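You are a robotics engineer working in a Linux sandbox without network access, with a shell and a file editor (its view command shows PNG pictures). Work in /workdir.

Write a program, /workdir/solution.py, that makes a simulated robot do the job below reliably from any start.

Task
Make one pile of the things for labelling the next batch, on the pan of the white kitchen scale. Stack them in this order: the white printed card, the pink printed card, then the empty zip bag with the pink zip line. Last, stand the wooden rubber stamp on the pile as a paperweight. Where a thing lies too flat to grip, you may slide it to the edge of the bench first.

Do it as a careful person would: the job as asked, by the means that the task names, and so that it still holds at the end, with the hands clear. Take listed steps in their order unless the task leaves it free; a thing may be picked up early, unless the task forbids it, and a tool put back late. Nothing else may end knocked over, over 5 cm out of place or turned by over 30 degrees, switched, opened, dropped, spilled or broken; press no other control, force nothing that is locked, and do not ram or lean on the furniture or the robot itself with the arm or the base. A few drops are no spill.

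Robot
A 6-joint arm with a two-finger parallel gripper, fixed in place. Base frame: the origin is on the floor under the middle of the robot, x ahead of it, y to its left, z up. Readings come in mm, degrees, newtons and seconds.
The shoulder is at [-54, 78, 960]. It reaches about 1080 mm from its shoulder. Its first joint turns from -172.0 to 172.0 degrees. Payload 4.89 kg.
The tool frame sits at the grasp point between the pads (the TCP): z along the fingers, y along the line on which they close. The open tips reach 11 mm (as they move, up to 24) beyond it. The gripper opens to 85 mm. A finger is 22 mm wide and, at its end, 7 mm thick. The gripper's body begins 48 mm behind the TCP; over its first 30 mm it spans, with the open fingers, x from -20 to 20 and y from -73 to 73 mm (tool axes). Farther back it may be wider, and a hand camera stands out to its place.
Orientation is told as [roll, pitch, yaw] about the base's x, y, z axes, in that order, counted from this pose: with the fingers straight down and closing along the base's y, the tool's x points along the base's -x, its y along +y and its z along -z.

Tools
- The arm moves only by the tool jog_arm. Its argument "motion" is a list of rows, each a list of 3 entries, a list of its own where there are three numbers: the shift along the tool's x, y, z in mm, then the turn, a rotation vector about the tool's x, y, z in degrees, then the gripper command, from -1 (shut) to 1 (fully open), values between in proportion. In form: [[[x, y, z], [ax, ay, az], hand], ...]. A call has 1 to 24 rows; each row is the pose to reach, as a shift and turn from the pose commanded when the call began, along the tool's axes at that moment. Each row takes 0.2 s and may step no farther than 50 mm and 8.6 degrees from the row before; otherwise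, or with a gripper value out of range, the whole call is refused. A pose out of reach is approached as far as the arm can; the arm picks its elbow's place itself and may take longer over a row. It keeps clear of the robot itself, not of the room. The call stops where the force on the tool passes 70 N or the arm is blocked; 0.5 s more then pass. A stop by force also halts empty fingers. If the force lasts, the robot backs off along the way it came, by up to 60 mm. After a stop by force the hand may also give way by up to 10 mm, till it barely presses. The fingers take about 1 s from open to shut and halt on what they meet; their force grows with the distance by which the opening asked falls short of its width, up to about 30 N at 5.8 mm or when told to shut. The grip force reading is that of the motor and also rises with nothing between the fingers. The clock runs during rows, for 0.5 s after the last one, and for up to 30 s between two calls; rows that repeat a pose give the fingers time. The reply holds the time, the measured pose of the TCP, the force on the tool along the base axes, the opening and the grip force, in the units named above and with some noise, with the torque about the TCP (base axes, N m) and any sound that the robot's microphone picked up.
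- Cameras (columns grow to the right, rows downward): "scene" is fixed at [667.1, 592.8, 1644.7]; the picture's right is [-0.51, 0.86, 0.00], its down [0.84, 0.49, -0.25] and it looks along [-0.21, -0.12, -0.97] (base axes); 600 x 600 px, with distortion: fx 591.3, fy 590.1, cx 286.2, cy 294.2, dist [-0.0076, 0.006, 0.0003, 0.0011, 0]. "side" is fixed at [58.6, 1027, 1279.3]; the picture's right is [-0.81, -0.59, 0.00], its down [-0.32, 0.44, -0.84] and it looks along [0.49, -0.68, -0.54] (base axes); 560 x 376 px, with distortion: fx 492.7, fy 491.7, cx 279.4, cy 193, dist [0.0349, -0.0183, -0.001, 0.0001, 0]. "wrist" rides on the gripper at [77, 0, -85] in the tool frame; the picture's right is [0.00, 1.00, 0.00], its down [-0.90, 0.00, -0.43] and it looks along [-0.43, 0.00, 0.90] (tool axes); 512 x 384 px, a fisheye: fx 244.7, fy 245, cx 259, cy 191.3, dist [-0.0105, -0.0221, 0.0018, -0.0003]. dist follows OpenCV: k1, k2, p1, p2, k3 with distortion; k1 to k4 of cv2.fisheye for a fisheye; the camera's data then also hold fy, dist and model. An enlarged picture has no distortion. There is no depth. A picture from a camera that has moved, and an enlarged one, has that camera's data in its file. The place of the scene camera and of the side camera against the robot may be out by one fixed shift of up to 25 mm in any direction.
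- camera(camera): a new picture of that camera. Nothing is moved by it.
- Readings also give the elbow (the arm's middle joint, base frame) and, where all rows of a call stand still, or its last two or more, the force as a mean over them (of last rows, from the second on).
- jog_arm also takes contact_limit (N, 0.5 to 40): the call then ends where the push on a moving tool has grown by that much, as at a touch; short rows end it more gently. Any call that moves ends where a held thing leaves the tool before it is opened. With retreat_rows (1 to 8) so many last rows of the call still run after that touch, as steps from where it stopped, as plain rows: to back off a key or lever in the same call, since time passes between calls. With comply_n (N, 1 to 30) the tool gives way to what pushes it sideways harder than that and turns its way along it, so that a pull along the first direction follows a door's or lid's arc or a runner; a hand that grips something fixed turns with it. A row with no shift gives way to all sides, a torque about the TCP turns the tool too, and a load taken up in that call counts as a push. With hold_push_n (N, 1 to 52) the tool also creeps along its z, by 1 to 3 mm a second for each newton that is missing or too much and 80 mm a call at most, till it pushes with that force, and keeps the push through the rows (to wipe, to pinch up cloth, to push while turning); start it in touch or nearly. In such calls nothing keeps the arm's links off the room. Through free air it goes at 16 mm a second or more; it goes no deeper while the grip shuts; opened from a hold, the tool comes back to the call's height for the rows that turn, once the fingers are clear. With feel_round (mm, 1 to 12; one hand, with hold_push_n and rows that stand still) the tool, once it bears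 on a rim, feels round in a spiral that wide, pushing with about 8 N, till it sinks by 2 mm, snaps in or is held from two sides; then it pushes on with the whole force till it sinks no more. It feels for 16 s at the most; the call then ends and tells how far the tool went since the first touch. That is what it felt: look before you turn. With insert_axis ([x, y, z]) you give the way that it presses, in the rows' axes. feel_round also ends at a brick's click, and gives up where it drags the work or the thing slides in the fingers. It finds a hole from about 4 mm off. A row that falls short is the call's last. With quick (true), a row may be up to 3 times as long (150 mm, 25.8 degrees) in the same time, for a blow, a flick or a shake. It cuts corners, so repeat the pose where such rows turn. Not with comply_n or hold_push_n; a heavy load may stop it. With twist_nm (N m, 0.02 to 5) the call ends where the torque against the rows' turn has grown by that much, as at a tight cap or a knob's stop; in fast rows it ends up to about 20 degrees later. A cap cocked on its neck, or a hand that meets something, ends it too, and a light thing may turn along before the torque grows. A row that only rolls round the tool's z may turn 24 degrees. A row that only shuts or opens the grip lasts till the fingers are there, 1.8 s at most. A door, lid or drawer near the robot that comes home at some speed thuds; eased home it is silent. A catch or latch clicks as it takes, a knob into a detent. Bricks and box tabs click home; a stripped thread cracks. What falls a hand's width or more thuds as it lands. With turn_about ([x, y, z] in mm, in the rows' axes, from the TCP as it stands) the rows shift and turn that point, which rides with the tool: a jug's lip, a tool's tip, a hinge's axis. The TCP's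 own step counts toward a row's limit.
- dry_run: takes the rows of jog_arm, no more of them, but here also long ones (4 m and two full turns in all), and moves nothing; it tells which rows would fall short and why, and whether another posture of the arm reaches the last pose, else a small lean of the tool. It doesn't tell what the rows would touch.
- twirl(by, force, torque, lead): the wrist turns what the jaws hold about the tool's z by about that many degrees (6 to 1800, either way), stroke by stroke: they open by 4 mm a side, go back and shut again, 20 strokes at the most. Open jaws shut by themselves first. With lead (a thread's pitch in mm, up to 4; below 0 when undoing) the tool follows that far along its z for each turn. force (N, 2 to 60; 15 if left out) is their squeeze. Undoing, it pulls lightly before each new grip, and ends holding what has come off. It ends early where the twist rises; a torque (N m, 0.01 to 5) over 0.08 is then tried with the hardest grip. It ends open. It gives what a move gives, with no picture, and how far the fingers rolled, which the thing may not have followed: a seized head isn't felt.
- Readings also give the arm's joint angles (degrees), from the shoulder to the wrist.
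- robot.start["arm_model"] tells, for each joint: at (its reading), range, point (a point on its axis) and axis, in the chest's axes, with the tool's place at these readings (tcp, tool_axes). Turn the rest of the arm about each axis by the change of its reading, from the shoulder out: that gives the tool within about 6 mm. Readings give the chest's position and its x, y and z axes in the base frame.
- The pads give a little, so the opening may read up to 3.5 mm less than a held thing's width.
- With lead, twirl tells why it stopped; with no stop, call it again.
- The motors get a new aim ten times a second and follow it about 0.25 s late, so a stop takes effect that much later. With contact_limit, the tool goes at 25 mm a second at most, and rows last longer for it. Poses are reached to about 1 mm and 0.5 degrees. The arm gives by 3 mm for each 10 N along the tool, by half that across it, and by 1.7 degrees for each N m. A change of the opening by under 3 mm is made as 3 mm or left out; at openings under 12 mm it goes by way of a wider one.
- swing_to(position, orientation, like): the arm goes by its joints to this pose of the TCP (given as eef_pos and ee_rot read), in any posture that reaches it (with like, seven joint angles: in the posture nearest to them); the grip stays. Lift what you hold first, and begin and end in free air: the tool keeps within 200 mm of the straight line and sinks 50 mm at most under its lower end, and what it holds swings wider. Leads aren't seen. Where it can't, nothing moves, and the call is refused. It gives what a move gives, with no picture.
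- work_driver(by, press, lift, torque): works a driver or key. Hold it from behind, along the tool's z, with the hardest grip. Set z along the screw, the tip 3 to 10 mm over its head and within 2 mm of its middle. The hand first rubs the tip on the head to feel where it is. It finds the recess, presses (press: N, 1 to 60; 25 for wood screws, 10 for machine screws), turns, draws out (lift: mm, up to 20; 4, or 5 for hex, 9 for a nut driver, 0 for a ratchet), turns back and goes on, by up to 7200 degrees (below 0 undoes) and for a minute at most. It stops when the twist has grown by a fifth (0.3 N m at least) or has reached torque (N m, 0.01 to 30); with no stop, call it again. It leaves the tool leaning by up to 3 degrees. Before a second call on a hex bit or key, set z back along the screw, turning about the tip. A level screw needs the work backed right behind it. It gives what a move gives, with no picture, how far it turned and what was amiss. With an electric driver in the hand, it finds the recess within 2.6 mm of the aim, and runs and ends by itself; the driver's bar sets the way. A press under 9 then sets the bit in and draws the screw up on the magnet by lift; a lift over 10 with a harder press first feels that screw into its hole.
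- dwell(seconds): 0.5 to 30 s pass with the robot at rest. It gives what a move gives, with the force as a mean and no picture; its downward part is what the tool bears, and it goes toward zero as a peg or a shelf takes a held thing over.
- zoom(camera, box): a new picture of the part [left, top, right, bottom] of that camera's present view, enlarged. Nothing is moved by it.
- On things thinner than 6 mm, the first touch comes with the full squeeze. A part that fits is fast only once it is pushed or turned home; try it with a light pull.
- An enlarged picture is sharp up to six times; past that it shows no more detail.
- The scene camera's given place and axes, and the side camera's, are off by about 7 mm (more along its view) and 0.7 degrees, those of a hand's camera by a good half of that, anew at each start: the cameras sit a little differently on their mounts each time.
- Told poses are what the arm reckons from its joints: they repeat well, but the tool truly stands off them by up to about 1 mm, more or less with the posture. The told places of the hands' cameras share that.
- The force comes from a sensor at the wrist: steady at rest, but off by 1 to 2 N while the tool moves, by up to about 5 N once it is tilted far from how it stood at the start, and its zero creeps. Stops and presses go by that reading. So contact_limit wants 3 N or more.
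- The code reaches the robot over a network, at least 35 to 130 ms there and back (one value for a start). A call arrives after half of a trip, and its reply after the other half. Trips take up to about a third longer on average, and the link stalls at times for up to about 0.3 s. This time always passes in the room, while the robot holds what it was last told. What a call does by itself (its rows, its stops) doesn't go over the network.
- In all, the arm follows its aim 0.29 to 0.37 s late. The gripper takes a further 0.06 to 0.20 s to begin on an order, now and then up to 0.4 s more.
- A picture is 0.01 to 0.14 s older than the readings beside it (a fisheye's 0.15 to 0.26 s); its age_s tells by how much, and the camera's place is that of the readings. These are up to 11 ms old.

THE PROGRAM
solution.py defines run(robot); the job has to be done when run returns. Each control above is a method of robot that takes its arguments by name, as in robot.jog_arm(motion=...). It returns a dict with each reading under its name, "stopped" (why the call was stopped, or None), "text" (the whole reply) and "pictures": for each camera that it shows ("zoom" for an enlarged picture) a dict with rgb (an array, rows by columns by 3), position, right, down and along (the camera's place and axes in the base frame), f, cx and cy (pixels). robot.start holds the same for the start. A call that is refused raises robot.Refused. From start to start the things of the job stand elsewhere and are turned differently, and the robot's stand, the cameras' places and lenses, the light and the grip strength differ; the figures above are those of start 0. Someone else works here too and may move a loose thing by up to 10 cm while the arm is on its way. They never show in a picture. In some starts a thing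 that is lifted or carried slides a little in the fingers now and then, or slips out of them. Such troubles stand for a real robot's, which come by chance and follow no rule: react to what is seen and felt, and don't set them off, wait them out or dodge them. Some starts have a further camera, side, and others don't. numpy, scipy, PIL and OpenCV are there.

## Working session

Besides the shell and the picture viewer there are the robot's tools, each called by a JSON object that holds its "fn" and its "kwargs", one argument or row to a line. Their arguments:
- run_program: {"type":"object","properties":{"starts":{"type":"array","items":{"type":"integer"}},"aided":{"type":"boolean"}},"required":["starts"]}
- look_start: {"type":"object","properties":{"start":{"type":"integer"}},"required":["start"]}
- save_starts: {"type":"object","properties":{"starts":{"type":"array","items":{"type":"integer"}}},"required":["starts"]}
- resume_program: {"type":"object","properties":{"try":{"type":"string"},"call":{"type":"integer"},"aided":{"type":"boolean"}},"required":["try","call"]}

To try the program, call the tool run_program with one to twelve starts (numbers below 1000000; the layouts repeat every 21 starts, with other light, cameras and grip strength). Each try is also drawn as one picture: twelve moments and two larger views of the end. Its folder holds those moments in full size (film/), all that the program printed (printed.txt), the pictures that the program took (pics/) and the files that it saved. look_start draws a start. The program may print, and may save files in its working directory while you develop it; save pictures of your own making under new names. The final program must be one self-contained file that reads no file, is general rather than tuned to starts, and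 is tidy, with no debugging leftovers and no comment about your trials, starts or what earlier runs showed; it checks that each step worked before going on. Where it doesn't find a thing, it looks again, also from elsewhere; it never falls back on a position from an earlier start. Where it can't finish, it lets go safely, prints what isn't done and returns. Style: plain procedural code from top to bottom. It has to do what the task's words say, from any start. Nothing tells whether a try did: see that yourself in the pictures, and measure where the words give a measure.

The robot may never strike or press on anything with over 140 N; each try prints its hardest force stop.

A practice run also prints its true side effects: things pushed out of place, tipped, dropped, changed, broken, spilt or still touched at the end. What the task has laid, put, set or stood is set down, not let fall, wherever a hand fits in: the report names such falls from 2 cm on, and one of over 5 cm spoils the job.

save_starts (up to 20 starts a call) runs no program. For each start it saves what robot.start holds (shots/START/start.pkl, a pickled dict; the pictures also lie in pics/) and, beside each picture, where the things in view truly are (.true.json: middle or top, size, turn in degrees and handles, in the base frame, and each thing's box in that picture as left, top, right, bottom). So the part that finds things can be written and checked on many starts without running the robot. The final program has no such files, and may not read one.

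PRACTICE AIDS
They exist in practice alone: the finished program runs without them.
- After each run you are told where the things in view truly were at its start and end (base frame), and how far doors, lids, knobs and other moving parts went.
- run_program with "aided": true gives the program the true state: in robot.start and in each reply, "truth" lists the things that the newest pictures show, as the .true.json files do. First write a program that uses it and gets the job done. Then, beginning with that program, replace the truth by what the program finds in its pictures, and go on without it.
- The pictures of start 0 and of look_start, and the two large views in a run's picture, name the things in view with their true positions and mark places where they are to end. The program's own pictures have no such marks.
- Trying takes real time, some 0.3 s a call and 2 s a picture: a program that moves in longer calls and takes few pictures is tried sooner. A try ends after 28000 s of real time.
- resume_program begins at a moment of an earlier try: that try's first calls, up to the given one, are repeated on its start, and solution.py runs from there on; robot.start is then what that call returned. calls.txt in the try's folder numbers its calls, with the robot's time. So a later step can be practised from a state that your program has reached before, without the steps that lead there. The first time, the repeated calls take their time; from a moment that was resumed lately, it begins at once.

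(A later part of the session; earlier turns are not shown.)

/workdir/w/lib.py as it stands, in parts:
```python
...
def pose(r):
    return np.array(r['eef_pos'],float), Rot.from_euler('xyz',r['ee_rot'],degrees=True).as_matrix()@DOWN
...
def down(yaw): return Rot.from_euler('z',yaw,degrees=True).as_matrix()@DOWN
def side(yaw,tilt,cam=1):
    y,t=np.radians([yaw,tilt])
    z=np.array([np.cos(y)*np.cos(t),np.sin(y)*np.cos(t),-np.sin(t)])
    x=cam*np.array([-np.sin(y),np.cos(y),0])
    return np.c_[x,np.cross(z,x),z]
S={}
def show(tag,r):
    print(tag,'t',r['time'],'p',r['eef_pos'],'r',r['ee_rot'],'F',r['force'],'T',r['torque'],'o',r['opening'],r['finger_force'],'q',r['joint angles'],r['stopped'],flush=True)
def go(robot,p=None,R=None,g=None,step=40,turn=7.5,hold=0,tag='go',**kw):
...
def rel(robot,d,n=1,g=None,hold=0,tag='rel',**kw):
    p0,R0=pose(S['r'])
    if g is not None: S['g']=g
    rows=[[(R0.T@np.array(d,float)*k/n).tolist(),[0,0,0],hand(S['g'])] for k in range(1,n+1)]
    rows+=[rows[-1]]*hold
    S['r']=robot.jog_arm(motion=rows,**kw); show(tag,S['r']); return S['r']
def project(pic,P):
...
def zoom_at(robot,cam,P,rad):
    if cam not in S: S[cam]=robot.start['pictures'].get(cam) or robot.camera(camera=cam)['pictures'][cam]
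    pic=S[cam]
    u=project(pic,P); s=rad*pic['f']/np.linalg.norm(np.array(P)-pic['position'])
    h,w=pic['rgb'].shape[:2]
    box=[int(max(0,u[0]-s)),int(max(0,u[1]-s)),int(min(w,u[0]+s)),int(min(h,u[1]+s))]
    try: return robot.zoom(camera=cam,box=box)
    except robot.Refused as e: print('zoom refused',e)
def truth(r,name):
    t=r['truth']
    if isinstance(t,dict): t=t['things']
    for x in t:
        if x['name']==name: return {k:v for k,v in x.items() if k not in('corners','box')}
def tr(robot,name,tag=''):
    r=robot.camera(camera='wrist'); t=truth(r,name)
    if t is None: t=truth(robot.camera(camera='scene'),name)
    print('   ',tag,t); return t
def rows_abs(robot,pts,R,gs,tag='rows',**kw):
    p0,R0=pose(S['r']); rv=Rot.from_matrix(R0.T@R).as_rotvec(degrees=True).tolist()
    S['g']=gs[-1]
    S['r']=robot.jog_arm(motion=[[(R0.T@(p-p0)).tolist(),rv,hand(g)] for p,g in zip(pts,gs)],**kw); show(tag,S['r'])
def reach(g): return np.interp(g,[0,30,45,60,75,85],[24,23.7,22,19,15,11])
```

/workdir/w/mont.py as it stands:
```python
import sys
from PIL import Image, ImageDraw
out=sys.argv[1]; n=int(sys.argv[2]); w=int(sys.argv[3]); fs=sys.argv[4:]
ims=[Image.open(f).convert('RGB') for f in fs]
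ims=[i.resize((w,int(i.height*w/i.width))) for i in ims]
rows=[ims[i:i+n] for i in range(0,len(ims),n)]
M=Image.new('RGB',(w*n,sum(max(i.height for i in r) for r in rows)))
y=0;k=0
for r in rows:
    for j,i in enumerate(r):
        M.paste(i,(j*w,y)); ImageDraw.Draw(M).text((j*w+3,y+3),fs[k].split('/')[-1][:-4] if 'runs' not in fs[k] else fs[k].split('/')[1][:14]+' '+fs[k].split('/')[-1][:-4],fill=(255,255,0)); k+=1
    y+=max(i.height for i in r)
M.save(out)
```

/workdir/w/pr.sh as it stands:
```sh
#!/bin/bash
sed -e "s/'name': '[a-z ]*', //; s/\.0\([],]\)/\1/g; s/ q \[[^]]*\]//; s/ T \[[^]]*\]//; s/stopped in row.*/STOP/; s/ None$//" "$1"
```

```bash
cd /workdir; w/pr.sh runs/008_start0/printed.txt | grep -v "^go" ; P=runs/008_start0/pics;  python3 w/mont.py w/m.png 4 480 $(ls $P/*.png | tail -9)
```

```text
rel t 85.6 p [409.6, 780.4, 744.5] r [0, -0.2, -0.1] F [1.3, -0.3, 5.7] o 30.3 0.2
rel t 86.9 p [409.3, 780.3, 792] r [0, -0.1, -0.1] F [-0.1, -0.2, 0.5] o 30.3 0.1
    slid {'centre': [397, 779, 720], 'top_z': 722, 'own_corners': [[463, 739, 721], [460, 824, 721], [336, 819, 712], [339, 735, 713]], 'lies_open': 1.0}
rel t 95.4 p [355.9, 639.8, 742.5] r [68.1, -0.3, -90.1] F [-2.6, -0.7, -5.4] o 50.7 0.4 STOP
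tip [366.  639.8 711.5]
rel t 96.3 p [341.1, 639.6, 742.3] r [68.3, -0.3, -90.1] F [-0.5, -1.3, -5.1] o 50.3 0.0
rel t 98.9 p [356, 639.5, 735] r [67.9, 0.1, -89.7] F [-2.7, -0.8, -4.5] o 50.3 0.7 STOP
tip [366.1 639.5 704. ]
rel t 99.8 p [341.2, 639.7, 734.7] r [68.1, 0.1, -89.6] F [-0.9, -1, -4.7] o 50.3 0.1
rel t 102.3 p [356.2, 639.9, 727.3] r [67.5, -0.1, -90.1] F [-2.2, -0.8, -4.2] o 50.3 0.2 STOP
tip [366.3 639.9 696.3]
rel t 103.2 p [341.4, 640.5, 727.4] r [67.7, -0.1, -90.1] F [-0.5, -0.7, -4.7] o 50.3 0.0
rel t 105.8 p [362.4, 640.3, 718.8] r [68, 0.1, -90.1] F [-2.6, -0.6, -5.9] o 50.7 1.5
tip [372.5 640.3 687.8]
rel t 106.7 p [348.4, 639.9, 718.9] r [68.1, 0.1, -90.1] F [-0.4, -0.8, -4.6] o 50.3 0.2
rel t 109.3 p [362.5, 640.6, 710.6] r [68.1, 0.1, -90.1] F [-1.4, -1, -4.8] o 50.3 0.0
tip [372.6 640.6 679.6]
rel t 110.2 p [347.7, 640.4, 711.3] r [68.1, 0.1, -90.1] F [-1.1, -1, -5.1] o 50.3 0.0
    around {'centre': [397, 779, 720], 'top_z': 722, 'own_corners': [[463, 739, 721], [460, 824, 721], [336, 819, 712], [339, 735, 713]], 'lies_open': 1.0}
    raised {'centre': [397, 779, 722], 'top_z': 731, 'own_corners': [[463, 739, 721], [460, 824, 721], [336, 820, 729], [339, 735, 728]], 'lies_open': 1.0}
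rel t 120.4 p [352.3, 778.3, 752.2] r [68.2, 0, -90.3] F [-1.1, -1, -4.4] o 1.7 30.3
    gripped {'centre': [406, 779, 732], 'top_z': 753, 'own_corners': [[470, 739, 720], [468, 824, 720], [348, 820, 751], [351, 735, 751]], 'lies_open': 1.0}
depth 26.146586880687916
rel t 122.7 p [352.3, 777.8, 881.7] r [68.2, 0, -90.3] F [-0.7, -1.6, -4.9] o 1.7 29.9
    lifted {'centre': [386, 778, 842], 'top_z': 883, 'own_corners': [[402, 736, 783], [401, 821, 783], [349, 819, 883], [352, 735, 882]], 'lies_open': 0.47}
    above {'centre': [805, 498, 845], 'top_z': 897, 'own_corners': [[814, 458, 781], [813, 543, 783], [780, 538, 897], [783, 454, 895]], 'lies_open': 0.3}
d t 130.2 p [782.3, 496.6, 894] r [49.8, 0.3, -90] F [-1.1, 0.1, -3.4] o 1.7 30.0
    above {'centre': [805, 498, 844], 'top_z': 897, 'own_corners': [[813, 458, 781], [813, 543, 783], [780, 538, 897], [783, 453, 895]], 'lies_open': 0.3}
```

View /workdir/w/m.png

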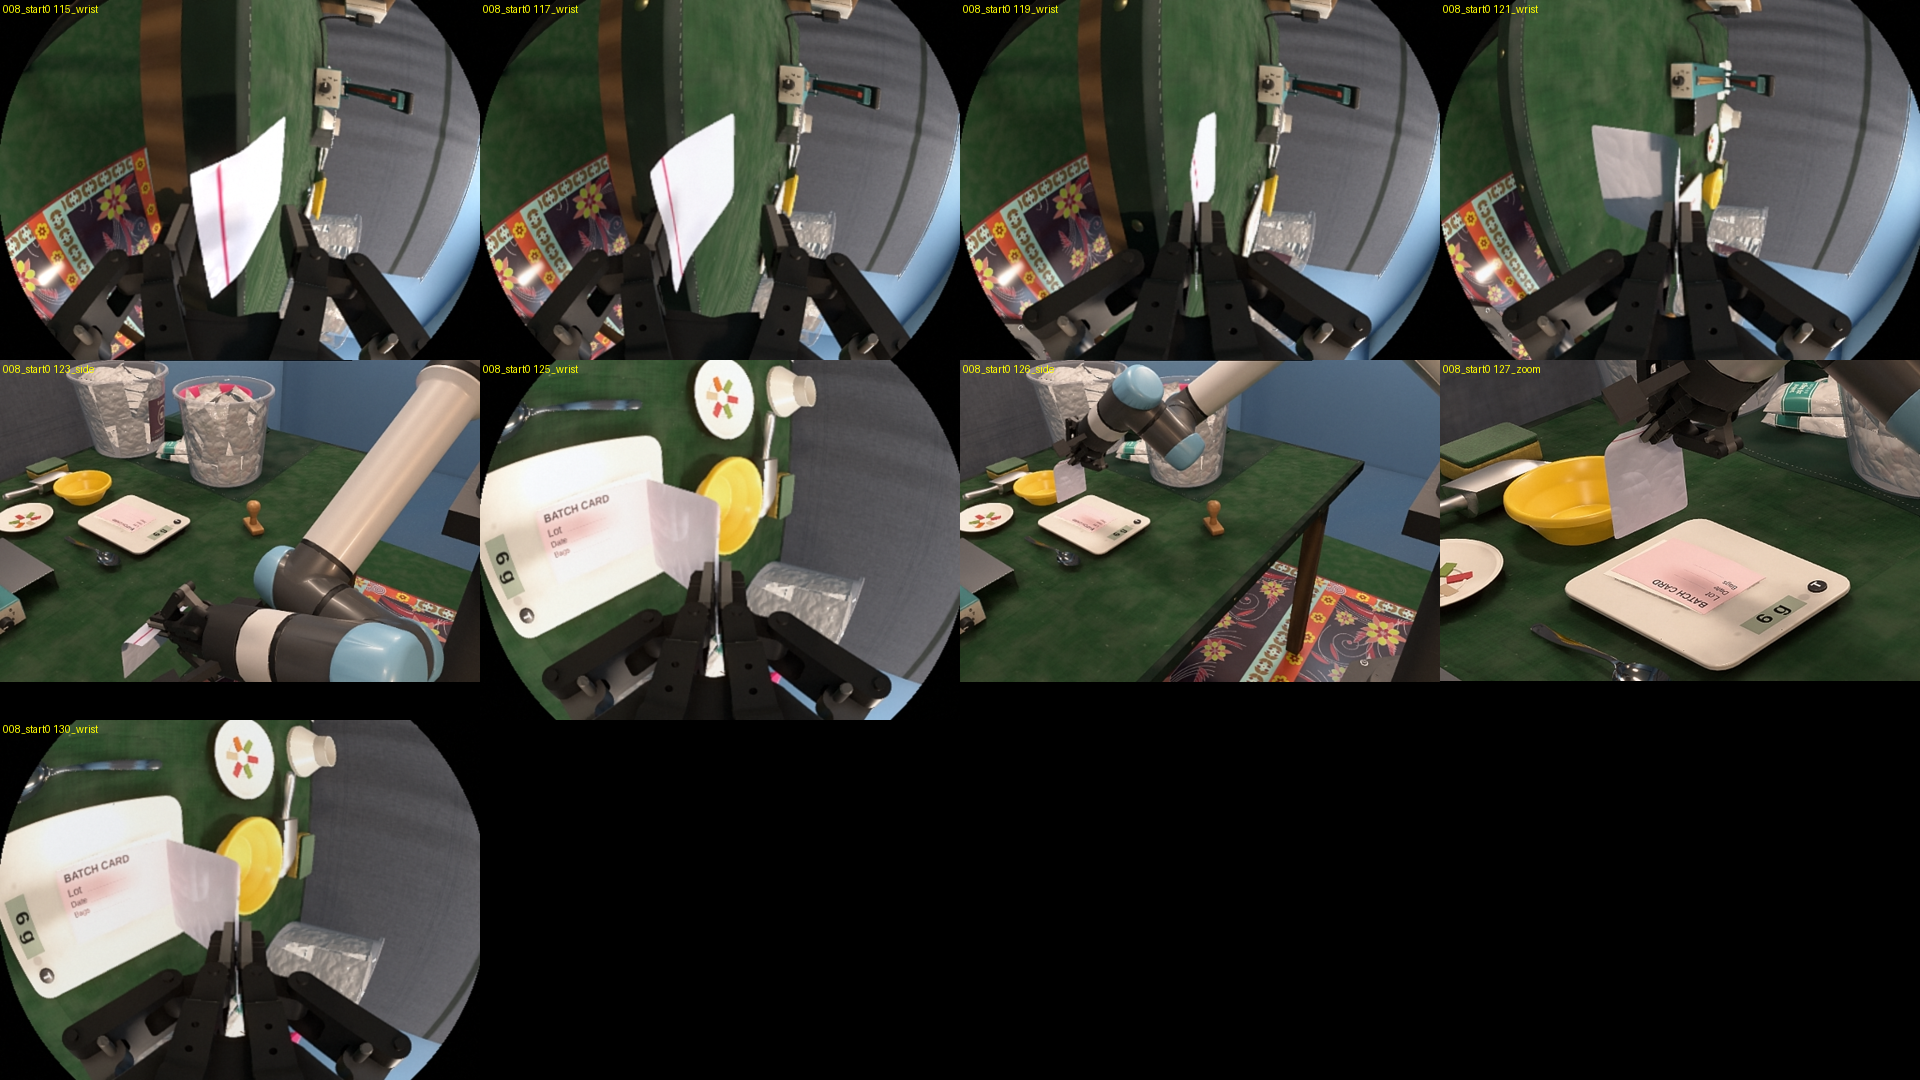

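```bash
cd /workdir; tail -3 runs/008_start0/calls.txt; cat > w/e6.py <<'E'
def run(robot):
    S['r']=robot.start; S['g']=0
    name='large zip bag'; pan=np.array([780,495,741.]); depth=26; L=125-depth
    R=side(0,40); z=R[:,2]; n=np.array([-z[2],0,z[0]])
    far=pan+[62,-2,0]
    go(robot,far+[-8,0,L+12]-24*z,R)
    tr(robot,name,'above')
    def arc(angs): return [far+[-L*np.cos(a),0,L*np.sin(a)]-24*z for a in np.radians(angs)]
    rows_abs(robot,[far+[-10,0,L+5]-24*z]+arc([82,76,70,64]),R,[0]*5)
    tr(robot,name,'touch')
    zoom_at(robot,'side',pan+[-20,0,30],120)
    rows_abs(robot,arc([58,52,46,40]),R,[0]*4)
    tr(robot,name,'touch')
    zoom_at(robot,'side',pan+[-20,0,30],120)
    rows_abs(robot,arc([35,30,25,22]),R,[0]*4)
    tr(robot,name,'touch')
    zoom_at(robot,'side',pan+[-20,0,30],120)
    hs=np.linspace(37,9,7)[1:]; gs=np.linspace(0,60,7)[1:]
    pts=[far+[-np.sqrt(L*L-h*h)-(37-h)*.15,0,h]-reach(g)*z+n*g/2 for h,g in zip(hs,gs)]
    rows_abs(robot,pts,R,list(gs))
    tr(robot,name,'open')
    zoom_at(robot,'side',pan+[-20,0,30],120)
    rel(robot,[-45,0,0],n=8)
    tr(robot,name,'back')
    zoom_at(robot,'side',pan+[-20,0,30],120)
    rel(robot,[-40,0,100],n=4)
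    go(robot,[800,495,900],down(0),g=85)
    print(robot.camera(camera='wrist')['truth'])
    robot.zoom(camera='wrist',box=[170,80,350,215])
    name='rubber stamp'
    go(robot,[560,339,900],down(0))
    t=tr(robot,name); robot.zoom(camera='wrist',box=[200,100,320,190])
    zoom_at(robot,'side',t['centre'],60)
    c=t['centre']
    go(robot,[c[0],c[1],850],down(t['yaw']),g=60)
    go(robot,[c[0],c[1],783],step=15)
    rel(robot,[0,0,0],g=0,hold=1)
    tr(robot,name,'grip'); zoom_at(robot,'side',t['centre'],70)
    rel(robot,[0,0,50],n=4)
    tr(robot,name,'lift')
    go(robot,[780,495,830],down(0),step=25)
    tr(robot,name,'above')
    rel(robot,[0,0,-35],n=8,contact_limit=3)
    tr(robot,name,'down')
    rel(robot,[0,0,0],g=60,hold=1)
    rel(robot,[0,0,80],n=4)
    go(robot,[700,495,950],down(0))
    tr(robot,name,'end');zoom_at(robot,'side',pan+[-20,0,30],120)
E
cat w/lib.py w/e6.py > solution.py
```

```text
106 128.7 s zoom
107 130.2 s dwell
108 130.3 s camera
```

{"fn": "resume_program", "kwargs": {
  "try": "008_start0",
  "call": 108,
  "aided": true
}}

```text
start 0: the program ran to its end; ended at 166 s after 42 calls; force stops 0; side effects: none; picture: runs/009_start0/film.png
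truly, at the start (base frame, mm): spare white card middle [490.0, 660.0, 722.0], its own corners [[429.0, 618.0, 720.0], [556.0, 627.0, 720.0], [551.0, 702.0, 720.0], [424.0, 693.0, 720.0]], 100% lying open; kitchen scale pan top [773.0, 495.0, 738.0], turned -90.0 degrees; batch card middle [490.0, 560.0, 722.0], its own corners [[427.0, 522.0, 720.0], [553.0, 522.0, 720.0], [553.0, 598.0, 720.0], [427.0, 598.0, 720.0]], 100% lying open; large zip bag middle [508.0, 780.0, 721.0], its own corners [[574.0, 740.0, 721.0], [571.0, 825.0, 721.0], [446.0, 820.0, 720.0], [449.0, 735.0, 720.0]], 100% lying open; rubber stamp middle [524.0, 339.0, 759.0], turned -33.0 degrees
truly, at the end (base frame, mm): spare white card middle [786.0, 499.0, 739.0], its own corners [[725.0, 457.0, 738.0], [852.0, 465.0, 738.0], [847.0, 541.0, 738.0], [720.0, 533.0, 738.0]], 100% lying open; kitchen scale pan top [773.0, 495.0, 738.0], turned -90.0 degrees; batch card middle [782.0, 495.0, 739.0], its own corners [[719.0, 456.0, 739.0], [846.0, 457.0, 739.0], [845.0, 533.0, 739.0], [718.0, 532.0, 739.0]], 100% lying open; large zip bag middle [774.0, 494.0, 740.0], its own corners [[840.0, 454.0, 739.0], [837.0, 539.0, 741.0], [712.0, 534.0, 740.0], [715.0, 449.0, 740.0]], 100% lying open; rubber stamp middle [780.0, 496.0, 779.0], turned 1.0 degrees; kitchen scale tare button middle [669.0, 440.0, 739.0], slid to -0.0 (shut 0.0, open 2.0); kitchen scale middle [755.0, 495.0, 729.0], turned -90.0 degrees; spoon middle [755.0, 620.0, 729.0], turned 178.0 degrees; mixed cracker bag middle [750.0, 232.0, 887.0], turned -167.0 degrees; mixed cracker bag middle [729.0, 224.0, 827.0], turned -142.0 degrees; mixed cracker bag middle [821.0, 219.0, 890.0], turned 145.0 degrees; mixed cracker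 bag middle [724.0, 187.0, 914.0], turned -171.0 degrees; mixed cracker bag middle [682.0, 188.0, 908.0], turned -110.0 degrees; mixed cracker bag middle [794.0, 220.0, 820.0], turned 154.0 degrees; mixed cracker bag middle [786.0, 191.0, 891.0], turned 18.0 degrees; mixed cracker bag middle [674.0, 181.0, 851.0], turned -123.0 degrees
truly, parts that move: sealer timer dial turns from -120 (shut) to 120 (open) degrees: -85.7 at the start, -85.7 to -85.7 on the way, -85.7 at the end; sealer arm turns from -22 (shut) to 0 (open) degrees: -22 at the start, -22 to -22 on the way, -22 at the end; kitchen scale tare button slides from 0 (shut) to 2 (open) mm: -0 at the start, -0 to -0 on the way, -0 at the end
39.0, 781.0]]}
go t 151.1 p [524.2, 338.7, 849.7] r [-0.1, -0.2, -33.2] F [-0.3, -0.7, 0.4] T [0.11, -0.05, -0.01] o 59.8 0.0 q [22.7, 22.9, 0.0, 108.6, 131.6, 90.2, 56.0] None
go t 152.8 p [524.0, 339.5, 782.9] r [-0.1, -0.2, -33.1] F [0.3, -0.7, 0.4] T [0.11, 0.04, 0.03] o 59.8 0.1 q [22.8, 29.8, 0.0, 111.0, 140.8, 90.2, 55.9] None
rel t 154.5 p [524.2, 339.6, 783.0] r [0.0, -0.2, -33.1] F [0.2, -0.6, 1.0] T [0.09, 0.01, 0.02] o 31.3 30.4 q [22.8, 29.8, 0.0, 111.0, 140.9, 90.2, 55.9] None
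    grip {'name': 'rubber stamp', 'centre': [524.0, 339.0, 759.0], 'size': [62.0, 32.0, 78.0], 'yaw': -33.0, 'tilt': 0, 'foot_top_z': [720.0, 798.0], 'handles': [[524.0, 339.0, 781.0]]}
rel t 156.1 p [523.9, 339.4, 833.0] r [-0.1, -0.2, -33.1] F [0.1, -0.2, -0.3] T [0.04, 0.02, 0.02] o 31.3 30.1 q [22.8, 24.5, 0.0, 109.4, 133.9, 90.2, 55.9] None
    lift {'name': 'rubber stamp', 'centre': [524.0, 339.0, 809.0], 'size': [62.0, 32.0, 78.0], 'yaw': -33.0, 'tilt': 0, 'foot_top_z': [770.0, 848.0], 'handles': [[524.0, 339.0, 831.0]]}
go t 159.3 p [780.4, 495.4, 829.8] r [0.1, 0.3, 0.1] F [-0.2, 0.0, 0.2] T [0.01, -0.05, 0.0] o 31.3 29.6 q [25.6, 63.5, 0.0, 37.9, 101.2, 89.8, 25.6] None
    above {'name': 'rubber stamp', 'centre': [780.0, 496.0, 806.0], 'size': [62.0, 32.0, 78.0], 'yaw': 0.0, 'tilt': 0, 'foot_top_z': [766.0, 845.0], 'handles': [[781.0, 496.0, 827.0]]}
rel t 161.6 p [780.4, 495.6, 802.6] r [0.2, 0.3, 0.0] F [-0.1, -0.2, 1.2] T [0.06, 0.02, 0.01] o 31.3 29.8 q [25.6, 64.8, 0.0, 39.4, 104.0, 89.8, 25.6] stopped in row 8: the force on the tool changed by as much as was asked; the commanded pose now lies on the row's line, as far along as the tool got
    down {'name': 'rubber stamp', 'centre': [780.0, 496.0, 779.0], 'size': [62.0, 32.0, 78.0], 'yaw': 0.0, 'tilt': 0, 'foot_top_z': [739.0, 818.0], 'handles': [[781.0, 495.0, 800.0]]}
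rel t 163.3 p [780.4, 495.7, 802.6] r [0.2, 0.3, 0.0] F [0.0, 0.2, -0.4] T [0.0, 0.0, 0.01] o 60.5 0.0 q [25.6, 64.8, 0.0, 39.4, 104.0, 89.8, 25.6] None
rel t 164.8 p [780.2, 495.0, 882.3] r [0.2, 0.3, 0.0] F [0.8, -0.7, 0.0] T [0.13, 0.11, -0.01] o 60.5 0.0 q [25.6, 61.6, 0.0, 33.9, 95.3, 89.8, 25.6] None
go t 166.1 p [699.3, 494.8, 949.3] r [-0.2, -0.2, 0.1] F [0.6, -0.3, 0.0] T [0.07, 0.1, 0.02] o 60.5 0.0 q [28.3, 46.8, 0.0, 52.0, 98.9, 90.3, 28.2] None
    end {'name': 'rubber stamp', 'centre': [780.0, 496.0, 779.0], 'size': [62.0, 32.0, 78.0], 'yaw': 1.0, 'tilt': 0, 'foot_top_z': [740.0, 818.0], 'handles': [[780.0, 496.0, 801.0]]}
```

```bash
cd /workdir; w/pr.sh runs/009_start0/printed.txt | grep -v "^go" | cut -c1-250 ; P=runs/009_start0/pics;  python3 w/mont.py w/m.png 4 420 $(ls $P/*zoom.png | tail -10)
```

```text
    above {'centre': [837, 494, 818], 'top_z': 870, 'own_corners': [[844, 454, 754], [844, 538, 757], [813, 534, 870], [816, 450, 868]], 'lies_open': 0.32}
rows t 134.2 p [780.6, 492.9, 846.4] r [50.1, -0.2, -90] F [-1, -0.4, -3.5] o 1.7 29.8
    touch {'centre': [813, 494, 800], 'top_z': 848, 'own_corners': [[832, 454, 740], [831, 538, 742], [778, 534, 848], [781, 450, 847]], 'lies_open': 0.47}
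rows t 135.8 p [748.4, 492.6, 819.2] r [49.9, 0.3, -90] F [-0.7, -0.9, -3.3] o 1.7 29.9
    touch {'centre': [792, 494, 781], 'top_z': 821, 'own_corners': [[842, 455, 739], [840, 539, 741], [744, 534, 820], [747, 449, 818]], 'lies_open': 0.83}
rows t 137.4 p [731.9, 493.4, 794.3] r [50.2, -0.1, -90] F [-0.9, -0.7, -2.6] o 1.7 29.8
    touch {'centre': [775, 495, 760], 'top_z': 796, 'own_corners': [[833, 454, 741], [832, 539, 741], [729, 535, 796], [732, 450, 795]], 'lies_open': 0.86}
rows t 139.4 p [743.5, 492.3, 785] r [49.7, 0.2, -90] F [-0.8, -0.3, -3.2] o 59.8 0.0
    open {'centre': [775, 494, 746], 'top_z': 765, 'own_corners': [[840, 454, 740], [837, 539, 742], [718, 534, 763], [721, 449, 762]], 'lies_open': 1.0}
rel t 141.8 p [698.4, 492.3, 785.1] r [49.8, 0.2, -90] F [-0.9, -0.6, -3.6] o 59.8 0.1
    back {'centre': [774, 494, 741], 'top_z': 743, 'own_corners': [[840, 454, 740], [837, 539, 742], [712, 534, 739], [715, 449, 739]], 'lies_open': 1.0}
rel t 143.4 p [658.5, 492.2, 884.6] r [49.8, 0.2, -90] F [-1, -0.4, -3.8] o 59.8 0.1
[{'centre': [786, 499, 740], 'corners': [[847, 541, 738], [720, 533, 738], [725, 457, 738], [852, 465, 738]], 'top_z': 741, 'own_corners': [[725, 457, 738], [852, 465, 738], [847, 541, 738], [720, 533, 738]], 'lies_open': 1.0}, {'name': 'kitchen scal
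     {'centre': [524, 339, 759], 'size': [62, 32, 78], 'yaw': -33, 'tilt': 0, 'foot_top_z': [720, 798], 'handles': [[524, 339, 781]]}
rel t 154.5 p [524.2, 339.6, 783] r [0, -0.2, -33.1] F [0.2, -0.6, 1] o 31.3 30.4
    grip {'centre': [524, 339, 759], 'size': [62, 32, 78], 'yaw': -33, 'tilt': 0, 'foot_top_z': [720, 798], 'handles': [[524, 339, 781]]}
rel t 156.1 p [523.9, 339.4, 833] r [-0.1, -0.2, -33.1] F [0.1, -0.2, -0.3] o 31.3 30.1
    lift {'centre': [524, 339, 809], 'size': [62, 32, 78], 'yaw': -33, 'tilt': 0, 'foot_top_z': [770, 848], 'handles': [[524, 339, 831]]}
    above {'centre': [780, 496, 806], 'size': [62, 32, 78], 'yaw': 0, 'tilt': 0, 'foot_top_z': [766, 845], 'handles': [[781, 496, 827]]}
rel t 161.6 p [780.4, 495.6, 802.6] r [0.2, 0.3, 0] F [-0.1, -0.2, 1.2] o 31.3 29.8 STOP
    down {'centre': [780, 496, 779], 'size': [62, 32, 78], 'yaw': 0, 'tilt': 0, 'foot_top_z': [739, 818], 'handles': [[781, 495, 800]]}
rel t 163.3 p [780.4, 495.7, 802.6] r [0.2, 0.3, 0] F [0, 0.2, -0.4] o 60.5 0.0
rel t 164.8 p [780.2, 495, 882.3] r [0.2, 0.3, 0] F [0.8, -0.7, 0] o 60.5 0.0
    end {'centre': [780, 496, 779], 'size': [62, 32, 78], 'yaw': 1, 'tilt': 0, 'foot_top_z': [740, 818], 'handles': [[780, 496, 801]]}
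```

View /workdir/w/m.png

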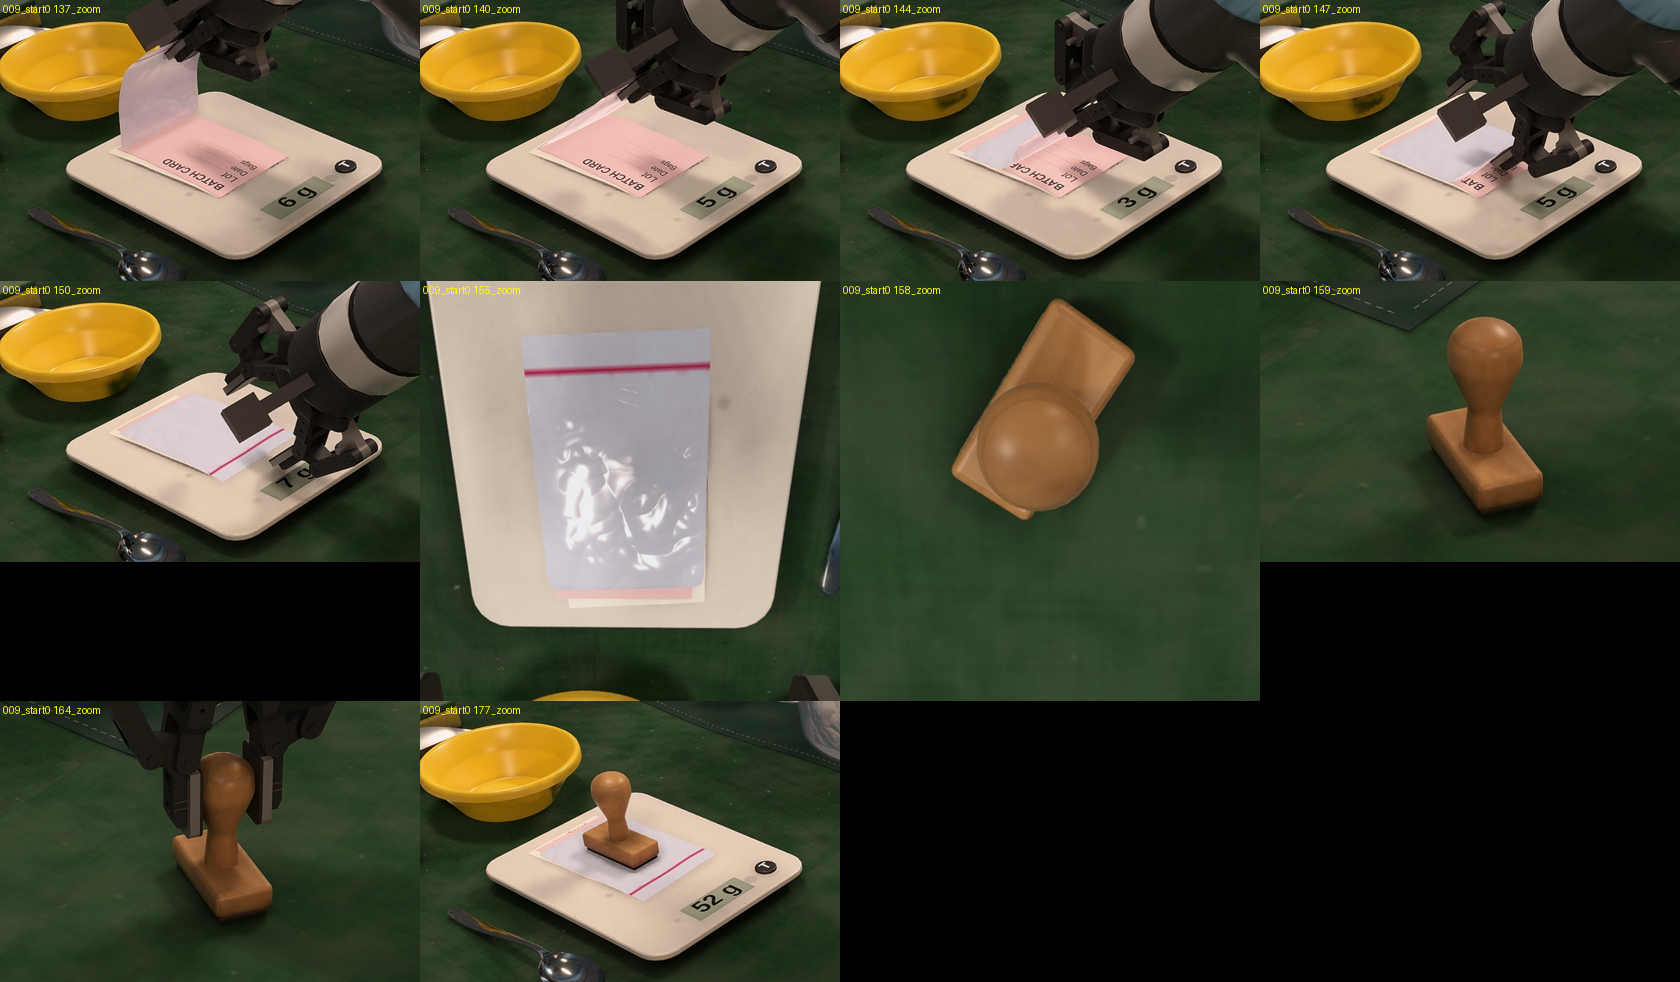

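```bash
cd /workdir; cat runs/009_start0/pics/155_zoom.json; echo; cat runs/009_start0/pics/154_wrist.json; echo; cat > w/e7.py <<'E'
import json
def wz(robot,pic,P,rad):
    Q=np.array(P)+np.array([[a,b,0] for a in(-rad,0,rad) for b in(-rad,0,rad)])
    u=project(pic,Q); lo=np.maximum(u.min(0),0); hi=np.minimum(u.max(0),[512,384])
    return robot.zoom(camera='wrist',box=[int(lo[0]),int(lo[1]),int(hi[0]),int(hi[1])])
def run(robot):
    S['r']=robot.start; S['g']=85
    T={n:truth(robot.start,n) for n in['spare white card','batch card','large zip bag','rubber stamp','kitchen scale pan']}
    json.dump(T,open('truth.json','w'))
    c=np.array(T['spare white card']['centre']); pan=np.array(T['kitchen scale pan']['top']); st=np.array(T['rubber stamp']['centre'])
    p,_=pose(S['r']); go(robot,[p[0],p[1],1030])
    go(robot,[c[0]+40,c[1]-30,1020],down(0))
    robot.camera(camera='wrist')
    go(robot,[c[0]-20,c[1]-60,900],down(90))
    robot.camera(camera='wrist')
    go(robot,[c[0]+25,c[1],870],down(0))
    pic=robot.camera(camera='wrist')['pictures']['wrist']
    for n in list(T)[:3]: wz(robot,pic,T[n]['centre'],45)
    go(robot,[pan[0]-30,pan[1],880],down(0))
    pic=robot.camera(camera='wrist')['pictures']['wrist']
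    wz(robot,pic,pan+[-18,0,0],120)
    go(robot,[st[0]-20,(st[1]+pan[1])/2,1000],down(0))
    go(robot,[st[0]-20,st[1],960],down(0))
    r=robot.camera(camera='wrist'); pic=r['pictures']['wrist']
    wz(robot,pic,st,60)
    T2={n:truth(r,n) for n in T}
    json.dump(T2,open('truth2.json','w'))
E
cat w/lib.py w/e7.py | sed 's/^def show(tag,r):/def show(tag,r):\n    if not r["stopped"]: return/' > solution.py
```

```text
{"position": [723.5, 496.0, 984.3], "right": [-0.0036, 1.0, -0.0061], "down": [0.9026, 0.0059, 0.4304], "along": [0.4304, -0.0039, -0.9026], "f": 609.8, "cx": 252.6, "cy": 382.9, "age_s": 0.225}
{"position": [723.8, 495.9, 984.3], "right": [-0.0038, 1.0, -0.0059], "down": [0.9026, 0.006, 0.4304], "along": [0.4304, -0.0037, -0.9026], "f": 244.7, "cx": 259.0, "cy": 191.3, "fy": 245.0, "dist": [-0.0105, -0.0221, 0.0018, -0.0003], "model": "fisheye", "age_s": 0.209}
```

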